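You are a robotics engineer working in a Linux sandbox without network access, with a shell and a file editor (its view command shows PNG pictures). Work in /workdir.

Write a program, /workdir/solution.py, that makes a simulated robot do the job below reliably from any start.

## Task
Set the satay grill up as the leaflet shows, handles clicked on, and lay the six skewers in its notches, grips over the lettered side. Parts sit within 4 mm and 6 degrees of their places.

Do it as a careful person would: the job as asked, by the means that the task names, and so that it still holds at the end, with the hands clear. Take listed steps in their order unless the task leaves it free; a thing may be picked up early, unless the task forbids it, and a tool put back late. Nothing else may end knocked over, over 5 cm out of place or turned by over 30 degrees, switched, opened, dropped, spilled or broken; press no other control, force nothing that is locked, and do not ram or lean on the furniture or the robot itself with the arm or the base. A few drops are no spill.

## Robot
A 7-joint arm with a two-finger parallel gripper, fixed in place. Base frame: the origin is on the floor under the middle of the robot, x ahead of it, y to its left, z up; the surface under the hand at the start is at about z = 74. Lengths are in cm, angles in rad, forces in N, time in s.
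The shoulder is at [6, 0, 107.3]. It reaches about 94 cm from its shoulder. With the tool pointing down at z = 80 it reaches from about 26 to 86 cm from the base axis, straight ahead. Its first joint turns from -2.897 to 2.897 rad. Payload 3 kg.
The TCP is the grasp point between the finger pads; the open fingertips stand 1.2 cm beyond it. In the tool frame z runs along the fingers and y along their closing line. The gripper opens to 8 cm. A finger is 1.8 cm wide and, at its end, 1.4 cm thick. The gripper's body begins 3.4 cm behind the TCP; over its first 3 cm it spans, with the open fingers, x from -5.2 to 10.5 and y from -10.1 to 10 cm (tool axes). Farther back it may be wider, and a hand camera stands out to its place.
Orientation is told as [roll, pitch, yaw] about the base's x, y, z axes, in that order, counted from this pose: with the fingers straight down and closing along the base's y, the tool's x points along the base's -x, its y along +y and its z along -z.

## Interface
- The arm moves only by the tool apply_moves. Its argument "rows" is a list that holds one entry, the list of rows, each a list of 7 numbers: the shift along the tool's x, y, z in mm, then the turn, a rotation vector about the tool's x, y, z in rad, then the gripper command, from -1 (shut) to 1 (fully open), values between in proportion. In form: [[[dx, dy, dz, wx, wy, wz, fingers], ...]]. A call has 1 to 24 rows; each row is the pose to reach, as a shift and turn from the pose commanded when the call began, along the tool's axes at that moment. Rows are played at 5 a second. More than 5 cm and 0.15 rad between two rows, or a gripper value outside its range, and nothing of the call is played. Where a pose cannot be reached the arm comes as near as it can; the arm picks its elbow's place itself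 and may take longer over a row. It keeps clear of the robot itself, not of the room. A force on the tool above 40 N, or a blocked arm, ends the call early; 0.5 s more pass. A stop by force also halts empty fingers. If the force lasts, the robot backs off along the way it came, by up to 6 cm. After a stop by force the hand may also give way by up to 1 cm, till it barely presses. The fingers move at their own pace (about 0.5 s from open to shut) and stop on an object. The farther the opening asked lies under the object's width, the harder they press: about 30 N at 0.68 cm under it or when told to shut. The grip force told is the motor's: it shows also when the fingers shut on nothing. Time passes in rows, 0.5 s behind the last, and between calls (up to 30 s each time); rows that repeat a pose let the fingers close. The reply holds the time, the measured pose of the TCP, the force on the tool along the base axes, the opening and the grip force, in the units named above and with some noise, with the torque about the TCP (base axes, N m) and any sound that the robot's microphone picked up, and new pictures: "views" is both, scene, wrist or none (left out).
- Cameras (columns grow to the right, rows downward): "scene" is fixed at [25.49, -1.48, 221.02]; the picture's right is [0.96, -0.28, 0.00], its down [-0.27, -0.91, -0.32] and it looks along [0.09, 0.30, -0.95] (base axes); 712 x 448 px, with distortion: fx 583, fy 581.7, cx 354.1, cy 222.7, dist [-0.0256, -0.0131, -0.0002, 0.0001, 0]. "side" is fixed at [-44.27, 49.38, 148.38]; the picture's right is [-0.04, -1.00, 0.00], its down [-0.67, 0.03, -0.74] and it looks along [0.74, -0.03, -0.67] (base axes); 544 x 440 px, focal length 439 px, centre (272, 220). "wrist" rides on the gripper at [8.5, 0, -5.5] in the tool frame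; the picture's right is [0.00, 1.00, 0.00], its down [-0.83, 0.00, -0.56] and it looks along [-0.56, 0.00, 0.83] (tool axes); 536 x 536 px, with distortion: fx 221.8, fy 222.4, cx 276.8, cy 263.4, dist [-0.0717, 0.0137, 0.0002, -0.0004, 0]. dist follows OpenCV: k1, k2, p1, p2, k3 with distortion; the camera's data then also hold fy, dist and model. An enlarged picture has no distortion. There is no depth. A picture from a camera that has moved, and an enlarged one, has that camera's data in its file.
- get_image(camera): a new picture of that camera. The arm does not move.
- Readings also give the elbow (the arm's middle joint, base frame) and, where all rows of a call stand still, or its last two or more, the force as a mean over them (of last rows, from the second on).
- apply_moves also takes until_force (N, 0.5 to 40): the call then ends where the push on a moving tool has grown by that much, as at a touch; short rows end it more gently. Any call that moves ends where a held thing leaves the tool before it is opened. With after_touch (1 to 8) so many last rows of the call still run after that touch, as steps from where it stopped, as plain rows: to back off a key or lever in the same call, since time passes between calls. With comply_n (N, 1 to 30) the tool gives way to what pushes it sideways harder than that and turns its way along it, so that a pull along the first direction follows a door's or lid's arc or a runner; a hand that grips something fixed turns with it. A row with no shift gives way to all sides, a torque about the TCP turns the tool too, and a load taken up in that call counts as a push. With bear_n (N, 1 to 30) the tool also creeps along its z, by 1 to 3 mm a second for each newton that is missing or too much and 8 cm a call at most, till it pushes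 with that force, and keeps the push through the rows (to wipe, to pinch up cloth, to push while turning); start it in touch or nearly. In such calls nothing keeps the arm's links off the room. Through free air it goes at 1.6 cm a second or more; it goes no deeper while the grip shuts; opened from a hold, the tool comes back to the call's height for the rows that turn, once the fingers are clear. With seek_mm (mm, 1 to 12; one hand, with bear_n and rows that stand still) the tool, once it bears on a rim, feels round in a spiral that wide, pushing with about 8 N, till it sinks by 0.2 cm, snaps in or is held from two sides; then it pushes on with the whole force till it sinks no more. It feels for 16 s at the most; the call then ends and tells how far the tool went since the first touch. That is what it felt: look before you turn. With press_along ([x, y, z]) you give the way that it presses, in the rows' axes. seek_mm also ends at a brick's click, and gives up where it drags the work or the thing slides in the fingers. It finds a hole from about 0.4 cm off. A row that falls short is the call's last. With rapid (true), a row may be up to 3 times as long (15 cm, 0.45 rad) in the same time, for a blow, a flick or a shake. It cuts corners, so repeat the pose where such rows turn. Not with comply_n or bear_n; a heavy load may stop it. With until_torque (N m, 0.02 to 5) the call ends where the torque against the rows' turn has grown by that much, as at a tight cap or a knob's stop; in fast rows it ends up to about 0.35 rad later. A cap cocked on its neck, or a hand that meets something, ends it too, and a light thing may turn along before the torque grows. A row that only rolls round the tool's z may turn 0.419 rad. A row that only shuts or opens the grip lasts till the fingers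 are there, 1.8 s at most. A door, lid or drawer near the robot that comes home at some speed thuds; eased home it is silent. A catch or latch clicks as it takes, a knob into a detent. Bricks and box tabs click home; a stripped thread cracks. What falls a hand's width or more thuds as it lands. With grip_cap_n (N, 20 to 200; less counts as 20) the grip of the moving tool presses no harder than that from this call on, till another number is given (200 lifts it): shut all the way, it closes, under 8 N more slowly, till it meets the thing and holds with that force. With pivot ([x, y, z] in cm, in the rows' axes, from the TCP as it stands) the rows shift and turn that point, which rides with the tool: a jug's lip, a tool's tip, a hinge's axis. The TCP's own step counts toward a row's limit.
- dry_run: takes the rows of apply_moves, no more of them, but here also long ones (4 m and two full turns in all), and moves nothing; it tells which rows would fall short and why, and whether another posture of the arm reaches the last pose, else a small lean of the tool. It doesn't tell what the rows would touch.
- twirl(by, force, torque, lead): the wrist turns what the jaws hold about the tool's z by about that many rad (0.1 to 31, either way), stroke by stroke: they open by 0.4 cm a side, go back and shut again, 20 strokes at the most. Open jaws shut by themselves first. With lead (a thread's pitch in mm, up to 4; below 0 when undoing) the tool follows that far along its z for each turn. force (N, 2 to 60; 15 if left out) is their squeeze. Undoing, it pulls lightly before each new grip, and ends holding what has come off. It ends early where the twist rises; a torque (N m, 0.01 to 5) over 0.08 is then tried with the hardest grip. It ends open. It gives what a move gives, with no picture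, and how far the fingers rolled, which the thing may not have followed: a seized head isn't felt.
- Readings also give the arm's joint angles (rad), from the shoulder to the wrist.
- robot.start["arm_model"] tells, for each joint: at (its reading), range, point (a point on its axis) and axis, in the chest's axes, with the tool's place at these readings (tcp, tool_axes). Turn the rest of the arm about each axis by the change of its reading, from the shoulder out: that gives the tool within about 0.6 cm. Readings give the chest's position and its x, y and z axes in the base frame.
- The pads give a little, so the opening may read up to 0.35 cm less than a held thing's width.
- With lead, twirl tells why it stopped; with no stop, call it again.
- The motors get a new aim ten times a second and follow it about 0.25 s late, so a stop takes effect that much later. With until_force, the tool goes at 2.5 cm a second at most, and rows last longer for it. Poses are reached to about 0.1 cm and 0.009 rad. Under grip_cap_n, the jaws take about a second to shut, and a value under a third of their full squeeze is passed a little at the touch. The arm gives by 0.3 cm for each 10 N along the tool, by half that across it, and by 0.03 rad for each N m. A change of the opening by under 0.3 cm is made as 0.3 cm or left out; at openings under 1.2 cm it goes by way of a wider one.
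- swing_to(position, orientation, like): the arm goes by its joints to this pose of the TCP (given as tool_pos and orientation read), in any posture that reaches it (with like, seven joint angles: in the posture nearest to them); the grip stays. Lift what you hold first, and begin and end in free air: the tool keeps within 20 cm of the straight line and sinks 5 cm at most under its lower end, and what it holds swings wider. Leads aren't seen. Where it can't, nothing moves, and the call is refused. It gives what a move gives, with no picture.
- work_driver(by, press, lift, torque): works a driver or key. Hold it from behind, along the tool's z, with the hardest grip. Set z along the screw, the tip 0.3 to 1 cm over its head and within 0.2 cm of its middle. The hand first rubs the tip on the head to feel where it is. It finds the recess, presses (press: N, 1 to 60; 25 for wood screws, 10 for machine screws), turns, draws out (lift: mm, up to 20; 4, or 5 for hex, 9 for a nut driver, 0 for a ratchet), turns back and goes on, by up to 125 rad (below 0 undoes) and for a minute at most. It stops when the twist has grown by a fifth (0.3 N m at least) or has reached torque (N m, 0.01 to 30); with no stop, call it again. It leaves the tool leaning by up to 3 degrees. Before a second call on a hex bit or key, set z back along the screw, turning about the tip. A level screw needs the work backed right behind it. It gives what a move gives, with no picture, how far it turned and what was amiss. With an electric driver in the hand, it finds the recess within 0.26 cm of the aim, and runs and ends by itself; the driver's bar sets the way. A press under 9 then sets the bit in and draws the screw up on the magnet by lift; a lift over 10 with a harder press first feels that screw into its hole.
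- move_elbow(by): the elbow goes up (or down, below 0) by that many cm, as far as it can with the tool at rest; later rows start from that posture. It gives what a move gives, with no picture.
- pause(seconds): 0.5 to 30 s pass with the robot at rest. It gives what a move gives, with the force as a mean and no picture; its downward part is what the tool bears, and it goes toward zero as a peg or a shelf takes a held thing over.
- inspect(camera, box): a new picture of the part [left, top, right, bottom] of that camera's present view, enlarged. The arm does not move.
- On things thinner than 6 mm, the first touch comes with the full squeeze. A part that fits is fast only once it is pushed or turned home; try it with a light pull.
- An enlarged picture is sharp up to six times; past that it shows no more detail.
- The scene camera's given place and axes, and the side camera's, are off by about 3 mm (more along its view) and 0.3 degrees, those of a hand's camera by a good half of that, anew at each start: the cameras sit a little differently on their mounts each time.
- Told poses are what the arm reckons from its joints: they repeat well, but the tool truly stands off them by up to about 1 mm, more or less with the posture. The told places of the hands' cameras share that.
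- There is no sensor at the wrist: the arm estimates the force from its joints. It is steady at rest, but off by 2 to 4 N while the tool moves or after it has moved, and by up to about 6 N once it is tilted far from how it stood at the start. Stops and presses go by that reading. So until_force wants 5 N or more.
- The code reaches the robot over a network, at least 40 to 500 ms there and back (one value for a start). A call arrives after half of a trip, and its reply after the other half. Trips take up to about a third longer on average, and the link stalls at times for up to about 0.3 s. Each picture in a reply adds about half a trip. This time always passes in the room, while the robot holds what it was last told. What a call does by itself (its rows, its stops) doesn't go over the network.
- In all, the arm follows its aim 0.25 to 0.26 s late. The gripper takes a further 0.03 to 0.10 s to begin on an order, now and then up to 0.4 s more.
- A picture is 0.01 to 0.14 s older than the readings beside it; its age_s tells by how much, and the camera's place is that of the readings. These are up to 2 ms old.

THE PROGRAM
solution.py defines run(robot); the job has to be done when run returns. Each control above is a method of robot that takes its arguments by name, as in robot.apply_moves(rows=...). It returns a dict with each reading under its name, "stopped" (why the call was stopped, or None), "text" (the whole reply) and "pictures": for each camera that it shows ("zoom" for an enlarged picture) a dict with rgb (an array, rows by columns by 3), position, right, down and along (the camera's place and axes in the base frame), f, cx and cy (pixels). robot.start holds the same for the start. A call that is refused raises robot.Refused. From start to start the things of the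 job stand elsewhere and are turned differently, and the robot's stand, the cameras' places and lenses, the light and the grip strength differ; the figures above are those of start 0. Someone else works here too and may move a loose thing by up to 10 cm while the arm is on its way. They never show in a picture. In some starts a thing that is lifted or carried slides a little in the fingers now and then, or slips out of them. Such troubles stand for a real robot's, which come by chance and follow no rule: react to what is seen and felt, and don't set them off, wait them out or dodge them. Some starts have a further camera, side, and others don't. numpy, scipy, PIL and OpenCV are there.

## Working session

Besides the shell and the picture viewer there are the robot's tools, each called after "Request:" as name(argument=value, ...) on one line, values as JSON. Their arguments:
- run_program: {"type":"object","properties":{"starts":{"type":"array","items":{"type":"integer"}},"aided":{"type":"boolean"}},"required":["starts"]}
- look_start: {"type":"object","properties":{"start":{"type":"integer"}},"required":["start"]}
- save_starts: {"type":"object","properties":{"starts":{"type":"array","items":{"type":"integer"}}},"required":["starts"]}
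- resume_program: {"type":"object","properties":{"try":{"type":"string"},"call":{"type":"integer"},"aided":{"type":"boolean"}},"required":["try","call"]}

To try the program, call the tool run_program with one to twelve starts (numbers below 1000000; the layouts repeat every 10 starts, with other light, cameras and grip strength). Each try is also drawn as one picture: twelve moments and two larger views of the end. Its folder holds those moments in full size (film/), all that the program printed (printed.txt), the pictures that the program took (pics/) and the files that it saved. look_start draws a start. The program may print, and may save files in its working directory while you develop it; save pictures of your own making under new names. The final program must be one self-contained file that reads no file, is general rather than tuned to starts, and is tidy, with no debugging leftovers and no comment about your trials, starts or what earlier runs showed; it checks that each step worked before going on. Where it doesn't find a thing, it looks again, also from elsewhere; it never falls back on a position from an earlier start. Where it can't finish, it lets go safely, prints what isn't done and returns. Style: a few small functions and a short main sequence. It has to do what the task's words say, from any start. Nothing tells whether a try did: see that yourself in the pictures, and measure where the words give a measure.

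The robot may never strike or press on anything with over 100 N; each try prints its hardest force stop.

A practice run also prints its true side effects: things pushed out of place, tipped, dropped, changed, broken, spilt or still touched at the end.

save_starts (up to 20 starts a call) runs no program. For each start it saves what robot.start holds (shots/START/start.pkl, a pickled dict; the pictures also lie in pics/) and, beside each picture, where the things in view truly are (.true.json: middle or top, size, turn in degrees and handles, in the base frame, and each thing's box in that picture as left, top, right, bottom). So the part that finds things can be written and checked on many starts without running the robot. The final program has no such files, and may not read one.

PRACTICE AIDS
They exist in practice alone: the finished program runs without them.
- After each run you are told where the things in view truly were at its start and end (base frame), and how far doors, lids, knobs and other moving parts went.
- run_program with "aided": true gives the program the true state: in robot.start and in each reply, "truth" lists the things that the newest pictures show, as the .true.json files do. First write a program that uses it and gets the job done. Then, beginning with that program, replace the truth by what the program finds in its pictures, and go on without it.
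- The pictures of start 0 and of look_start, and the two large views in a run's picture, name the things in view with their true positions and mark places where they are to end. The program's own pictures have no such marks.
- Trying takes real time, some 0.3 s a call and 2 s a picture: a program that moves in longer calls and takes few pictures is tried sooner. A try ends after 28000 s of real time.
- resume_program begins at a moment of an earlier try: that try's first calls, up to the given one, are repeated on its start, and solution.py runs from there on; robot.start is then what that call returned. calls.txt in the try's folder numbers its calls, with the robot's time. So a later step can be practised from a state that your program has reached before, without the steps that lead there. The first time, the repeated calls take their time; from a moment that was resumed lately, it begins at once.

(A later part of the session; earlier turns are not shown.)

```bash
cd /workdir; ls; wc -l src/*; cat tmp/build.sh; cat tmp/lg.sh tmp/sum.sh; cat src/a_geometry.py
```

```text
old
pics
runs
shots
solution.py
src
start0
tmp
  171 src/a_geometry.py
  188 src/b_parts.py
  267 src/c_seeing.py
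  114 src/d_arm.py
  328 src/e_bench.py
   97 src/f_plans.py
  225 src/g_job.py
 1390 total
cd /workdir && cat src/[a-y]_*.py tmp/devtail.py > solution.py && python -c "import ast;ast.parse(open('solution.py').read())"
# usage: lg.sh start from-call to-call [grep -v pattern]
d=$(ls -d /workdir/runs/*$1 | tail -1)
awk -v a=${2:-0} -v b=${3:-9999} '{c=substr($1,2)+0; if (c>=a && c<=b) print}' $d/log.txt | grep -v -E "${4:-trial|sits|changed by as much}" | sed -E 's/refit box \[[^]]*\]/box/; s/(load|review) \[[^]]*\]/\1/; s/ firebox$//; s/ q \[.*//; s/ [0-9]+s\]/]/; s/; the commanded pose is now the measured one//' | cut -c1-${W:-170}
# usage: sum.sh run-number : troubles and the end of each start
for d in /workdir/runs/$1_start*; do echo "== ${d##*/}"; grep -E "TROUBLE|END|HUNTED|left the tool|thud|crack" $d/log.txt | sed -E 's/ q \[.*//; s/; the commanded pose is now the measured one//; s/ off \[[^]]*\] F.*//' | grep -v "TROUBLE the arm was stopped on its way (stopped in row [0-9]*: the held" | cut -c1-${W:-200} | head -${N:-12}; grep -A12 Traceback $d/printed.txt | tail -5; done
"""Sets up the satay grill: handles, grate, charcoal, rails and skewers, in the leaflet's order.

Lengths are in cm, angles in rad, poses are 4 x 4 matrices in the base frame.
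"""
import itertools
from dataclasses import dataclass, field
from functools import lru_cache

import cv2
import numpy as np
from numpy.linalg import inv, norm
from scipy import ndimage
from scipy.spatial import ConvexHull
from scipy.spatial.transform import Rotation

PI = np.pi
DEG = PI / 180


class Trouble(Exception):
    """A step did not go as planned."""


# ---------------------------------------------------------------- poses

def pose(x=0.0, y=0.0, z=0.0, yaw=0.0, pitch=0.0, roll=0.0):
    T = np.eye(4)
    T[:3, :3] = Rotation.from_euler('xyz', [roll, pitch, yaw]).as_matrix()
    T[:3, 3] = x, y, z
    return T


def step_pose(step):
    """The pose made of a shift and a rotation vector."""
    T = np.eye(4)
    T[:3, :3] = Rotation.from_rotvec(step[3:]).as_matrix()
    T[:3, 3] = step[:3]
    return T


def step_between(A, B):
    """The shift and rotation vector that lead from A to B, in A's axes."""
    D = inv(A) @ B
    return np.r_[D[:3, 3], Rotation.from_matrix(D[:3, :3]).as_rotvec()]


def shifted(T, x=0.0, y=0.0, z=0.0):
    S = T.copy()
    S[:3, 3] += x, y, z
    return S


def apply(T, points):
    return np.asarray(points, float) @ T[:3, :3].T + T[:3, 3]


def heading(T):
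    return np.arctan2(T[1, 0], T[0, 0])


def level(T):
    return pose(*T[:3, 3], heading(T))


def wrap(angle):
    return (angle + PI) % (2 * PI) - PI


def unit(v):
    return v / (norm(v, axis=-1, keepdims=True) + 1e-12)


def distance(A, B):
    return norm(A[:2, 3] - B[:2, 3])


# ---------------------------------------------------------------- shapes

@dataclass
class Solid:
    """The convex hull of some corners, grown by a radius."""
    corners: np.ndarray
    material: str
    radius: float = 0.0
    traced: bool = True


def span(extent):
    return (-extent, extent) if np.isscalar(extent) else sorted(extent)


def block(x, y, z, material, radius=0.0, traced=True):
    """A block; each extent is a pair of limits or a half width."""
    limits = [(low + radius, high - radius) for low, high in map(span, (x, y, z))]
    return Solid(np.array(list(itertools.product(*limits))), material, radius, traced)


def prism(outline, axis, extent, material, radius=0.0, traced=True):
    corners = [np.insert(np.array(point, float), axis, end) for point in outline for end in span(extent)]
    return Solid(np.array(corners), material, radius, traced)


class Shape:
    """Convex solids, with the points along their edges that are looked for in pictures."""

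    def __init__(self, solids, spacing=0.4):
        self.solids = solids
        self.materials = np.array([solid.material for solid in solids])
        self.corners = np.vstack([solid.corners for solid in solids])
        planes, samples, skin = [], [], []
        for index, solid in enumerate(solids):
            hull = ConvexHull(solid.corners)
            for a, b in {pair for face in hull.simplices for pair in itertools.combinations(sorted(face), 2)}:
                skin.append(np.linspace(*hull.points[[a, b]], int(norm(hull.points[a] - hull.points[b]) / 0.9) + 2))
            planes.append(np.unique(hull.equations.round(6), axis=0) - [0, 0, 0, solid.radius])
            if solid.traced:
                samples += [[*row, solid.radius, index] for row in self.edge_samples(hull, spacing)]
        most = max(map(len, planes))
        self.planes = np.array([np.resize(faces, (most, 4)) for faces in planes])
        self.samples = np.array(samples).reshape(-1, 14)
        self.skin = np.unique(np.vstack(skin).round(1), axis=0)

    @staticmethod
    def edge_samples(hull, spacing):
        """Rows of a point, its edge's direction and the normals of the two faces there."""
        for a, neighbours in enumerate(hull.neighbors):
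            for b in neighbours:
                normal_a, normal_b = hull.equations[[a, b], :3]
                if a > b or normal_a @ normal_b > 0.9999:
                    continue
                start, end = hull.points[np.intersect1d(hull.simplices[a], hull.simplices[b])]
                length = norm(end - start)
                count = int(np.ceil(length / spacing)) if length > 0.15 else 0
                for share in (np.arange(count) + 0.5) / max(count, 1):
                    yield [*(start + share * (end - start)), *unit(end - start), *normal_a, *normal_b]

    def entries(self, T, eye, points):
        """Where the rays from the eye enter each solid: 1 is at the point, infinity a miss."""
        back = inv(T)
        eye = apply(back, eye)
        rate = np.einsum('nc,skc->nsk', apply(back, points) - eye, self.planes[..., :3]) + 1e-12
        crossing = -(self.planes[..., :3] @ eye + self.planes[..., 3]) / rate
        enter = np.where(rate < 0, crossing, 0).max(axis=2)
        leave = np.where(rate > 0, crossing, np.inf).min(axis=2)
        return np.where((0 < enter) & (enter < leave), enter, np.inf)

    def outline(self, T, eye, others=()):
        """Visible silhouette points (on charcoal also creases), with their directions, normals and materials."""
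        point = apply(T, self.samples[:, :3])
        along, normal_a, normal_b = (self.samples[:, i:i + 3] @ T[:3, :3].T for i in (3, 6, 9))
        ray = point - eye
        facing_a, facing_b = (-(normal * unit(ray)).sum(1) for normal in (normal_a, normal_b))
        owner = self.samples[:, 13].astype(int)
        crease = (np.minimum(facing_a, facing_b) > 0.15) & (self.materials[owner] == 'charcoal')
        keep = ((facing_a > 0) != (facing_b > 0)) | crease
        keep &= np.abs((unit(ray) * along).sum(1)) < 0.97
        keep &= (np.maximum(facing_a, facing_b) > 0.35) | (self.materials[owner] != 'teal')
        out = unit(np.cross(along, ray))
        out *= np.sign((out * (normal_a + normal_b)).sum(1))[:, None]
        point, along, out = (point + self.samples[:, 12:13] * out)[keep], along[keep], out[keep]
        owner, material = owner[keep], np.where(crease, 'crease', self.materials[owner])[keep]
        entry = self.entries(T, eye, point + 0.12 * out)
        entry[np.arange(len(owner)), owner] = np.inf
        nearest, backdrop = entry.min(axis=1), self.materials[entry.argmin(axis=1)]
        keep = (nearest > 0.99) & (np.isinf(nearest) | (backdrop != material) | (material == 'steel'))
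        for shape, place in others:
            for aside in (-0.1, 0.2):
                entry = shape.entries(place, eye, point + aside * out)
                blends = np.isfinite(entry[:, shape.materials == 'black']).any(axis=1) & (material == 'black')
                keep &= (entry.min(axis=1) > 1.02) & ~blends
        return point[keep], along[keep], out[keep], material[keep]
```

```bash
cd /workdir; cat src/b_parts.py src/c_seeing.py
```

```text
# ---------------------------------------------------------------- the kit

# The firebox: origin on the table, x along it, the lettered side towards -y.
TABLE = 74.0
LENGTH, WIDTH, WALL, FLOOR, RIM = 14.5, 7.3, 0.4, 2.0, 10.0
TAB, PEG_TOP, PEG_X, PEG_Y = 6.45, 7.85, 16.3, 2.4
LEDGE, SLOT_FLOOR, SLOT_Y = 4.2, 8.2, 6.32
NOTCHES = 4.5 * (np.arange(6) - 2.5)
NOTCH_FLOOR = 2.7
SIDES = (-1, 1)
STAND_SLOTS = [pose(0, 2.2 * side, 0.5) for side in SIDES]
BOARD_SIZE = (12.3, 15.3, 0.8)


def firebox_shape():
    solids = []
    for side in SIDES:
        for x, y in ((LENGTH, (side * (WIDTH - WALL), side * WIDTH)), ((side * (LENGTH - WALL), side * LENGTH), WIDTH)):
            solids += [block(x, y, (RIM - 0.02, RIM), 'teal'), block(x, y, (FLOOR, RIM - 0.02), 'lining', traced=False)]
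        solids += [block(LENGTH, (side * (WIDTH - 0.02), side * WIDTH), (FLOOR, RIM), 'teal'),
                   block((side * (LENGTH - 0.02), side * LENGTH), WIDTH, (FLOOR, RIM), 'teal'),
                   block((side * LENGTH, side * 17.5), 3.5, (TAB - 0.3, TAB), 'steel', traced=False)]
        solids += [block((side * 12.7, side * (LENGTH - WALL)), (end * 5.8, end * (WIDTH - WALL)), (7.7, RIM + 0.2),
                         'steel', traced=False) for end in SIDES]
    return Shape(solids + [block(LENGTH, WIDTH, (FLOOR, FLOOR + 1), 'lining', traced=False)], 0.8)


def grate_shape():
    bars = [block((x - 0.35, x + 0.35), 13.8, (0, 0.6), 'black', 0.05) for x in (-5.0, -1.67, 1.67, 5.0)]
    ribs = [block(5.4, (y - half, y + half), (0, 1.35), 'black', 0.1)
            for y, half in ((-11.9, 0.3), (-6.6, 0.3), (0, 0.55), (6.6, 0.3), (11.9, 0.3))]
    return Shape(bars + ribs + [block(2.0, 0.5, (1.0, 4.5), 'black', 0.2)], 0.7)


def rail_shape():
    solids = [block(13.95, 0.15, (0, NOTCH_FLOOR), 'steel')]
    for left, right in zip(np.r_[-14.67, NOTCHES], np.r_[NOTCHES, 14.67]):
        tooth = [(max(left + 0.4, -13.95), NOTCH_FLOOR), (left + 0.72, 3.6), (right - 0.72, 3.6),
                 (min(right - 0.4, 13.95), NOTCH_FLOOR)]
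        solids += [prism(tooth, 1, 0.15, 'steel'), block((left + 0.72, right - 0.72), 0.15, (3.59, 3.6), 'steel')]
    return Shape(solids + [block((x - 0.4, x + 0.4), 0.15, (2.69, NOTCH_FLOOR), 'steel') for x in NOTCHES])


def skewer_shape(food_width, food_height):
    """Origin on the stick in the middle of the food, x towards the tip."""
    point = [(8.4, -0.28), (8.4, 0.28), (9.2, 0.1), (9.2, -0.1)]
    return Shape([block((-14.0, -9.2), 0.68, 0.58, 'brown', 0.25), block((-9.2, 8.4), 0.28, 0.1, 'bamboo'),
                  prism(point, 2, 0.1, 'bamboo'), block(5.15, food_width / 2, food_height / 2, 'food', traced=False)], 0.3)


@lru_cache(64)
def hand_shape(opening):
    """The hand in the tool's frame."""
    solids = [prism([(-2.0, -3.4), (2.0, -3.4), (2.7, -10.6), (-2.7, -10.6)], 1, 10.2, 'white'),
              block((-5.2, -2.0), 1.7, (-8.2, -4.5), 'white'),
              prism([(9.4, -4.6), (10.9, -6.6), (9.0, -8.0), (7.6, -6.0)], 1, 1.6, 'camera'),
              block(4.6, (-9.2, 9.2), (-14.5, -10.6), 'white')]
    for side in SIDES:
        inner, outer = side * opening / 2, side * (opening / 2 + 1.4)
        shank = [(inner + side * 0.8, -0.55), (outer, -0.55), (outer + side * 1.1, -2.3),
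                 (outer + side * 1.1, -3.4), (inner + side * 0.8, -3.4)]
        solids += [block(0.9, (inner, outer), (-0.55, 1.2), 'black'), prism(shank, 0, 1.05, 'white')]
    for solid in solids:
        solid.traced = False
    return Shape(solids)


def leaflet_shape():
    """The leaning sheet and the wall behind it; origin under the sheet's lower edge."""
    return Shape([prism([(0, 0), (14.9, 25.7), (16, 25.7), (16, 0)], 0, 21, 'paper'),
                  block(70, (16, 30), (0, 27), 'paper', traced=False)], 1.5)


def log_shape():
    return Shape([prism([(1.95 * np.cos(a), 1.7 + 1.95 * np.sin(a)) for a in np.arange(6) * PI / 3], 0, 4.25, 'charcoal')], 0.3)


def handle_shape():
    return Shape([block(4.2, 1.1, (0, 1.35), 'brown'), block(4.2, 1.1, (1.3, 2.4), 'brown', 0.25)], 0.25)


def stand_shape():
    return Shape([block(9, 4, (0, 0.5), 'wood'), *(block((side * 7, side * 9), 4, (0, 1.5), 'wood') for side in SIDES)])


@dataclass(frozen=True)
class Patch:
    """Seen from above at height z, the material fills the rectangles inside and is absent from those outside."""
    material: str
    z: float
    inside: tuple
    outside: tuple


def ring(x, y, width):
    """Four rectangles round one of half widths x and y."""
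    return (*(((side * x, side * (x + width)), y) for side in SIDES),
            *((x + width, (side * y, side * (y + width))) for side in SIDES))


def stripes(places, half_width, y):
    return tuple(((x - half_width, x + half_width), y) for x in places)


def leaflet_patches():
    """Three rows of drawings and the title."""
    rows = [Patch('ink', 1.73 * y, stripes((-13.6, 0, 13.6), 3, (y - 0.8, y + 0.8)),
                  stripes((-19.9, -6.8, 6.8, 19.9), 1, (y - 1, y + 1))) for y in (2.35, 6.5, 10.8)]
    return rows + [Patch('ink', 24.3, stripes([-11.5], 8.5, (13.7, 14.4)), stripes([9.5], 9.5, (13.7, 14.4)))]


def skewer_patches(food):
    return [Patch('brown', 1.6, stripes([-11.6], 2.2, 0.5), (((-14, -9.2), (1.1, 1.9)), ((-14, -9.2), (-1.9, -1.1)))),
            Patch('food', 1.8, ((5, 1.2),), ((8, (2.0, 2.6)), (8, (-2.6, -2.0)), *stripes((-6.4, 6.4), 0.6, 2))),
            Patch(food, 1.8, stripes((-3.75, 3.75), 1.25, 1.2), ())]


@dataclass(frozen=True)
class Hold:
    """How a part is pinched: its width and top there, the fingertips' height, and the choices of place and angle.

    The fingers open by `release` to let it go; `ledges` are further places (x, z) where it may be pressed on.
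    They close to `shut`, with at most `force` newtons.
    """
    width: float
    top: float
    tips: float
    along: tuple = (0.0,)
    pitches: tuple = (0.0,)
    yaws: tuple = (0.0, PI)
    release: float = 1.2
    ledges: tuple = ()
    shut: float = 0.0
    force: float = 200.0


@dataclass(eq=False)
class Kind:
    """A kind of thing; it looks the same again after a turn by `period`, and its origin rests `rest` above its support."""
    name: str
    count: int
    shape: Shape
    patches: list
    hold: Hold = None
    period: float = PI
    rest: float = 0.0


SKEWER_HOLD = Hold(1.4, 0.58, -0.55, (-11.0, -10.2, -12.6), (0.0, 15 * DEG, -15 * DEG, 30 * DEG),
                   ledges=((-7.2, 0.1), (7.2, 0.1)), shut=1.03, force=20.0)
FIREBOX = Kind('firebox', 1, firebox_shape(), [Patch('wood', RIM, ((13.8, 6.6),), ring(14.4, 7.2, 1.2))])
LEAFLET = Kind('leaflet', 1, leaflet_shape(), leaflet_patches(), period=2 * PI)
BOARD = Kind('board', 1, Shape([block(*BOARD_SIZE[:2], (0, BOARD_SIZE[2]), 'white')], 0.8),
             [Patch('white', 0.8, ring(10.8, 13.8, 1.2), ring(12.7, 15.7, 1.2))])
STAND = Kind('rail stand', 1, stand_shape(), [Patch('wood', 0.8, ((8.7, 3.7),), ring(9.7, 4.7, 1.5))],
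             Hold(2.0, 1.5, 0.7, (8.0, -8.0), yaws=(PI / 2, -PI / 2)))
HANDLE = Kind('handle', 2, handle_shape(), [Patch('brown', 1.3, ((4.0, 1.0),), ring(4.8, 1.9, 1.0))],
              Hold(2.2, 2.4, 1.2, (0.0, -2.0, 2.0), release=0.3))
GRATE = Kind('grate', 1, grate_shape(),
             [Patch('black', 0.5, stripes((-5.0, -1.67, 1.67, 5.0), 0.35, 13.5), stripes((-6.7, -3.33, 0, 3.33, 6.7), 0.5, 13.5))],
             Hold(1.0, 4.5, 2.8, pitches=(0.0, 15 * DEG)))
LOG = Kind('log', 4, log_shape(), [Patch('black', 1.8, ((4.0, 1.6),), ring(4.9, 2.5, 0.8))],
           Hold(3.9, 3.4, 1.2, (0.0, -3.3, 3.3), release=0.3))
RAIL = Kind('rail', 2, rail_shape(), [], Hold(0.3, 3.6, 2.3))
SHRIMP = Kind('shrimp skewer', 4, skewer_shape(3.3, 1.4), skewer_patches('orange'), SKEWER_HOLD, 2 * PI, 0.7)
VEGETABLE = Kind('vegetable skewer', 2, skewer_shape(2.9, 1.7), skewer_patches('green'), SKEWER_HOLD, 2 * PI, 0.8)


@dataclass(eq=False)
class Seat:
    """A place in the firebox; its part is let go `drop` above it."""
    kind: Kind
    place: np.ndarray
    drop: float = 0.05


def skewer_seats(*notches):
    return [Seat(VEGETABLE if i % 3 == 1 else SHRIMP, pose(NOTCHES[i], 0, SLOT_FLOOR + NOTCH_FLOOR + 0.15, PI / 2)) for i in notches]


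HANDLE_SEATS = [Seat(HANDLE, pose(side * PEG_X, 0, TAB, PI / 2), RIM + 0.12 - TAB - HANDLE.hold.tips) for side in SIDES]
GRATE_SEATS = [Seat(GRATE, pose(0, 0, LEDGE, PI / 2))]
LOG_SEATS = [Seat(LOG, pose(x, 0, LEDGE + 0.6, PI / 2)) for x in (-9.33, 9.33, -3.77, 3.77)]
RAIL_SEATS = [Seat(RAIL, pose(0, side * SLOT_Y, SLOT_FLOOR)) for side in SIDES]
SKEWER_SEATS = skewer_seats(1, 0, 2, 4, 3, 5)
SEATS = HANDLE_SEATS + GRATE_SEATS + LOG_SEATS + RAIL_SEATS + SKEWER_SEATS


# ---------------------------------------------------------------- pictures

def ramp(value, low, high):
    return np.clip((value - low) / (high - low), 0, 1)


def likeness(material, colour):
    """How well colours (log brightness, log red/green, log green/blue) suit a material, 0 to 1."""
    _, red, yellow = np.moveaxis(colour, -1, 0)
    if material == 'teal':
        return ramp(-red, 0.06, 0.2) * ramp(yellow, 0.5, 0.3)
    if material == 'brown':
        return ramp(red - 0.5 * yellow, 0.06, 0.14)
    if material == 'bamboo':
        return ramp(yellow - 0.7 * red, 0.08, 0.2) * ramp(red, -0.1, 0)
    if material == 'wood':
        return ramp(red, 0.05, 0.12) * ramp(yellow, 0.11, 0.2)
    if material == 'green':
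        return ramp(-red, 0.08, 0.2) * ramp(yellow, 0.25, 0.45)
    if material == 'orange':
        return ramp(red, 0.1, 0.2) * ramp(yellow, 0.15, 0.3) * ramp(yellow - 2.5 * red, 0.1, -0.1)
    if material == 'food':
        return ramp(np.hypot(red, yellow), 0.18, 0.32)
    return ramp(np.hypot(red, yellow), 0.2, 0.1)


@dataclass
class Camera:
    """What has been learnt about a camera: the error of its told pose, and its colour cast."""
    mount: np.ndarray = field(default_factory=lambda: np.eye(4))
    greys: list = field(default_factory=list)

    @property
    def cast(self):
        return np.r_[0, np.median(self.greys[:7], axis=0)]


class View:
    """A picture with its geometry; `hidden` lists (shape, pose) of what rides in front of the lens."""

    def __init__(self, picture, camera, hidden=()):
        self.picture, self.camera, self.hidden = picture, camera, list(hidden)
        axes = np.column_stack([picture['right'], picture['down'], picture['along']])
        self.told = step_pose(np.r_[picture['position'], Rotation.from_matrix(axes).as_rotvec()])
        rgb = picture['rgb'].astype(np.float32) + 4
        red, green, blue = cv2.split(np.log(cv2.GaussianBlur(rgb, (0, 0), 0.8)))
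        self.image = cv2.merge([np.log(cv2.GaussianBlur(rgb.mean(axis=2), (0, 0), 0.6)), red - green, green - blue])
        camera.greys.append(np.percentile(self.image[::4, ::4, 1:], 20, axis=(0, 1)))

    @property
    def frame(self):
        return self.told @ self.camera.mount

    @property
    def eye(self):
        return self.frame[:3, 3]

    def project(self, points):
        """Pixel positions; far outside the picture for points that the lens does not take in."""
        local = apply(inv(self.frame), points)
        depth = np.maximum(local[..., 2], 1e-3)
        x, y = np.clip(local[..., 0] / depth, -2, 2), np.clip(local[..., 1] / depth, -2, 2)
        k1, k2, p1, p2, k3 = self.picture.get('dist', np.zeros(5))
        r2 = x * x + y * y
        gain = 1 + r2 * (k1 + r2 * (k2 + r2 * k3))
        u = self.picture['f'] * (x * gain + 2 * p1 * x * y + p2 * (r2 + 2 * x * x)) + self.picture['cx']
        v = self.picture.get('fy', self.picture['f']) * (y * gain + p1 * (r2 + 2 * y * y) + 2 * p2 * x * y) + self.picture['cy']
        return np.where(((r2 < 3.5) & (depth > 1))[..., None], np.stack([u, v], -1) - 0.5, -1000.0)

    def sees(self, points, margin=3):
        pixel = self.project(points)
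        return ((pixel > margin) & (pixel < np.array(self.image.shape[1::-1]) - 1 - margin)).all(axis=-1)

    def clear_to(self, point, others):
        """Whether nothing that is known stands between the lens and a point."""
        return all(shape.entries(T, self.eye, [point]).min() > 1 for shape, T in [*self.hidden, *others])

    def colours(self, points):
        """The colours at a two-dimensional array of points."""
        pixel = self.project(points).astype(np.float32)
        return cv2.remap(self.image, pixel, None, cv2.INTER_LINEAR, borderMode=cv2.BORDER_REPLICATE) - self.camera.cast


# ---------------------------------------------------------------- spotting things

CELL = 0.4


class Chart:
    """A view redrawn as seen from straight above, over a square about a centre."""

    def __init__(self, view, centre, half):
        self.view, self.layers = view, {}
        steps = np.arange(-half, half, CELL)
        self.grid = np.stack([*np.meshgrid(centre[0] + steps, centre[1] + steps), np.full((len(steps),) * 2, centre[2])], -1)

    def layer(self, material, z):
        """How much each cell at that height looks like the material."""
        if (material, z) not in self.layers:
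            points = self.grid + [0, 0, z]
            colour = self.view.colours(points).astype(np.float32)
            window = np.ones((int((13 if material == 'black' else 6.2) / CELL) | 1,) * 2)
            darkness = cv2.morphologyEx(colour[..., 0], cv2.MORPH_BLACKHAT, window)
            if material == 'ink':
                suits = ramp(darkness, 0.1, 0.35)
            elif material == 'white':
                backdrop = colour[..., 0] + darkness
                suits = ramp(backdrop - cv2.blur(backdrop, window.shape), 0, 0.05)
            elif material == 'black':
                suits = ramp(darkness, 0.4, 0.85) * ramp(np.hypot(colour[..., 1], colour[..., 2]), 0.3, 0.18)
            elif material == 'brown':
                suits = ramp(darkness, 0.15, 0.35) * likeness('brown', colour)
            else:
                suits = likeness(material, colour)
            self.layers[material, z] = (suits * self.view.sees(points)).astype(np.float32)
        return self.layers[material, z]

    def spot(self, kind, least=0.3):
        """The places that look like this kind of thing, as (score, pose), best first."""
        best, best_yaw = np.zeros((2, *self.grid.shape[:2]))
        turns = int(kind.period * min(np.ptp(kind.shape.corners[:, :2], axis=0).max(), 22) / 1.4)
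        for yaw in np.arange(turns) * kind.period / turns:
            scores = [cv2.filter2D(self.layer(patch.material, patch.z), -1, stencil(patch, yaw))
                      for patch in kind.patches]
            score = np.prod(np.maximum(scores, 0.03), axis=0) ** (1 / len(scores))
            best_yaw[score > best], best = yaw, np.maximum(best, score)
        peaks = np.nonzero((best > least) & (best == ndimage.maximum_filter(best, int(4 / CELL))))
        spots = [(score, pose(*point + [0, 0, kind.rest], yaw))
                 for score, point, yaw in zip(best[peaks], self.grid[peaks], best_yaw[peaks])]
        return sorted(spots, key=lambda spot: -spot[0])


@lru_cache(2048)
def stencil(patch, yaw):
    """The filter that takes the mean inside a turned patch less the mean outside it."""
    size = max(np.hypot(max(np.abs(span(x))), max(np.abs(span(y)))) for x, y in patch.inside + patch.outside)
    steps = CELL * np.arange(-int(size / CELL) - 1, int(size / CELL) + 2)
    turned = (steps[None] + 1j * steps[:, None]) * np.exp(-1j * yaw)

    def within(value, extent):
        low, high = span(extent)
        return ramp(np.minimum(value - low, high - value), -CELL / 2, CELL / 2)

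    def mean(rectangles):
        cover = sum(within(turned.real, x) * within(turned.imag, y) for x, y in rectangles)
        return cover / max(np.sum(cover), 1)

    return (mean(patch.inside) - 1.8 * mean(patch.outside)).astype(np.float32)


# ---------------------------------------------------------------- fitting shapes to edges

NOISE, FAINT = 4, 0.07


def edge_candidates(view, shape, T, reach, others):
    """For each outline point: how a step of the part or camera moves it, and the edges found across it."""
    point, along, out, material = shape.outline(T, view.eye, [*view.hidden, *others])
    seen = view.sees(point, 6)
    point, along, out, material = point[seen], along[seen], out[seen], material[seen]
    if len(point) == 0:
        return np.zeros((0, 12)), np.zeros((0, 41)), np.zeros((0, 41)), np.zeros(0)
    pixel = 0.02 / norm(view.project(point + 0.02 * out) - view.project(point), axis=1)
    stride = np.maximum(0.7 * pixel, reach / 20)[:, None]
    offset = stride * np.arange(-23, 24)
    line = point[:, None] + offset[..., None] * out[:, None]
    taps = np.array([view.colours(line + k * along[:, None]) for k in (-0.24, -0.12, 0, 0.12, 0.24)])
    colour = taps.mean(axis=0)
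    change, noise = (norm((c[:, 2:] - c[:, :-2]) * [1, 1.2, 1], axis=2) for c in (colour, (taps[:2] - taps[3:]).sum(axis=0) / 4))
    before, middle, after = change[:, 1:-3], change[:, 2:-2], change[:, 3:-1]
    peak = (middle >= before) & (middle > after)
    offset = offset[:, 3:-3] + peak * stride * 0.5 * (after - before) / np.maximum(2 * middle - before - after, 1e-6)
    faint = np.clip(NOISE * np.median(noise, axis=1, keepdims=True), FAINT, 0.25)
    strength = peak * middle ** 2 / (middle ** 2 + faint ** 2)
    for name in set(material):
        own = colour[material == name]
        strength[material == name] *= np.maximum(*(edge_likeness(name, own[:, k:k - 6], own[:, 6:]) for k in (0, 1)))
    levers = []
    for frame, sign in ((T, 1), (view.frame, -1)):
        normal = sign * out @ frame[:3, :3]
        levers += [normal, np.cross(apply(inv(frame), point), normal)]
    return np.hstack(levers), offset, strength, pixel


def edge_likeness(material, inside, outside):
    """How well the colours on the two sides of an edge suit the material, 0 to 1."""
    brighter = ramp(outside[..., 0] - inside[..., 0], 0.05, 0.35)
    if material in ('steel', 'paper', 'white'):
        return 1
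    if material == 'black':
        return brighter * (0.4 + 0.6 * likeness('plain', inside))
    if material == 'charcoal':
        return (0.7 + 0.3 * brighter) * (0.3 + 0.7 * likeness('plain', inside))
    if material == 'crease':
        return 0.3 + 0.7 * likeness('plain', inside) * likeness('plain', outside)
    return likeness(material, inside) * (1 - 0.7 * likeness(material, outside))


def vote(lever, offset, strength, slack, reach):
    """The step within reach that brings the most outline points onto edges, found by sampling round the best so far."""
    dice = np.random.default_rng(0).normal(size=(6, 500, 6))
    stride, rows = (offset[:, -1] - offset[:, 0]) / 40, np.arange(len(lever))
    spread = np.minimum(slack, 0.5 * reach / np.sqrt((lever ** 2).mean(axis=0) + 1e-9))
    merit = ndimage.gaussian_filter1d(ndimage.maximum_filter1d(strength, 3), 1.2, mode='constant')
    best = np.zeros((1, 6))
    for throw, width in zip(dice, (1, 0.7, 0.5, 0.3, 0.2, 0.1)):
        steps = np.vstack([best, np.resize(best, throw.shape) + throw * spread * width])
        columns = np.clip(np.round(steps @ lever.T / stride).astype(int) + 20, 0, 40)
        score = merit[rows, columns].mean(axis=1) - 0.008 * ((steps / slack) ** 2).sum(axis=1)
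        best = steps[np.argsort(-score)[:25]]
    return best[0]


@dataclass
class Fit:
    pose: np.ndarray
    support: float
    points: int

    def good(self, support=0.5, points=20):
        return self.support >= support and self.points >= points


def fit(shape, guess, views, slack, reach=0.6, others=(), mount_slack=(1e-6,) * 6):
    """Move a shape from the guess onto the pictures' edges.

    The slack says how far each of the six freedoms (in the shape's axes) is likely to be off.
    With mount_slack the camera's mount is corrected along with it.
    """
    T, camera = guess, views[0].camera
    mount = camera.mount
    stiffness = 1 / np.r_[slack, mount_slack] ** 2
    for reach in (reach, reach / 2, min(reach / 4, 0.2)):
        found = [edge_candidates(view, shape, T, reach, others) for view in views]
        lever, offset, strength, pixel = (np.concatenate(column) for column in zip(*found))
        if len(pixel) < 8:
            return Fit(guess, 0.0, len(pixel))
        drift = np.r_[step_between(guess, T), step_between(mount, camera.mount)]
        step, rows = np.zeros(12), np.arange(len(pixel))
        if T is guess:
            step[:6] = vote(lever[:, :6], offset, strength, slack, reach)
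        for share in (0.25, 0.2, 0.15, 0.15):
            window = np.hypot(share * reach, 1.2 * pixel)
            score = strength * np.exp(-0.5 * ((offset - (lever @ step)[:, None]) / window[:, None]) ** 2)
            best = score.argmax(axis=1)
            weight = score[rows, best] / (pixel ** 2 + 0.06 ** 2) * min(1, 40 * len(views) / len(pixel))
            step = np.linalg.solve((lever.T * weight) @ lever + np.diag(stiffness),
                                   lever.T @ (weight * offset[rows, best]) - stiffness * drift)
        T = T @ step_pose(step[:6])
        camera.mount = camera.mount @ step_pose(step[6:])
    near = np.abs(offset - (lever @ step)[:, None]) < (1.2 * pixel + 0.04)[:, None]
    return Fit(T, float(ramp((strength * near).max(axis=1), 0.15, 0.45).mean()), len(pixel))


def fit_sparingly(shape, guess, views, trials, others):
    """Fit with each (slack, reach) in turn; a freer fit counts only where it is clearly better."""
    best = None
    for slack, reach in trials:
        found = fit(shape, guess, views, slack, reach, others)
        note('   trial', found)  #DEV
        if not best or found.good(max(best.support + 0.18, 0.5), 0.7 * best.points):
            best = found
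        if best.good(0.82):
            break
    return best
```

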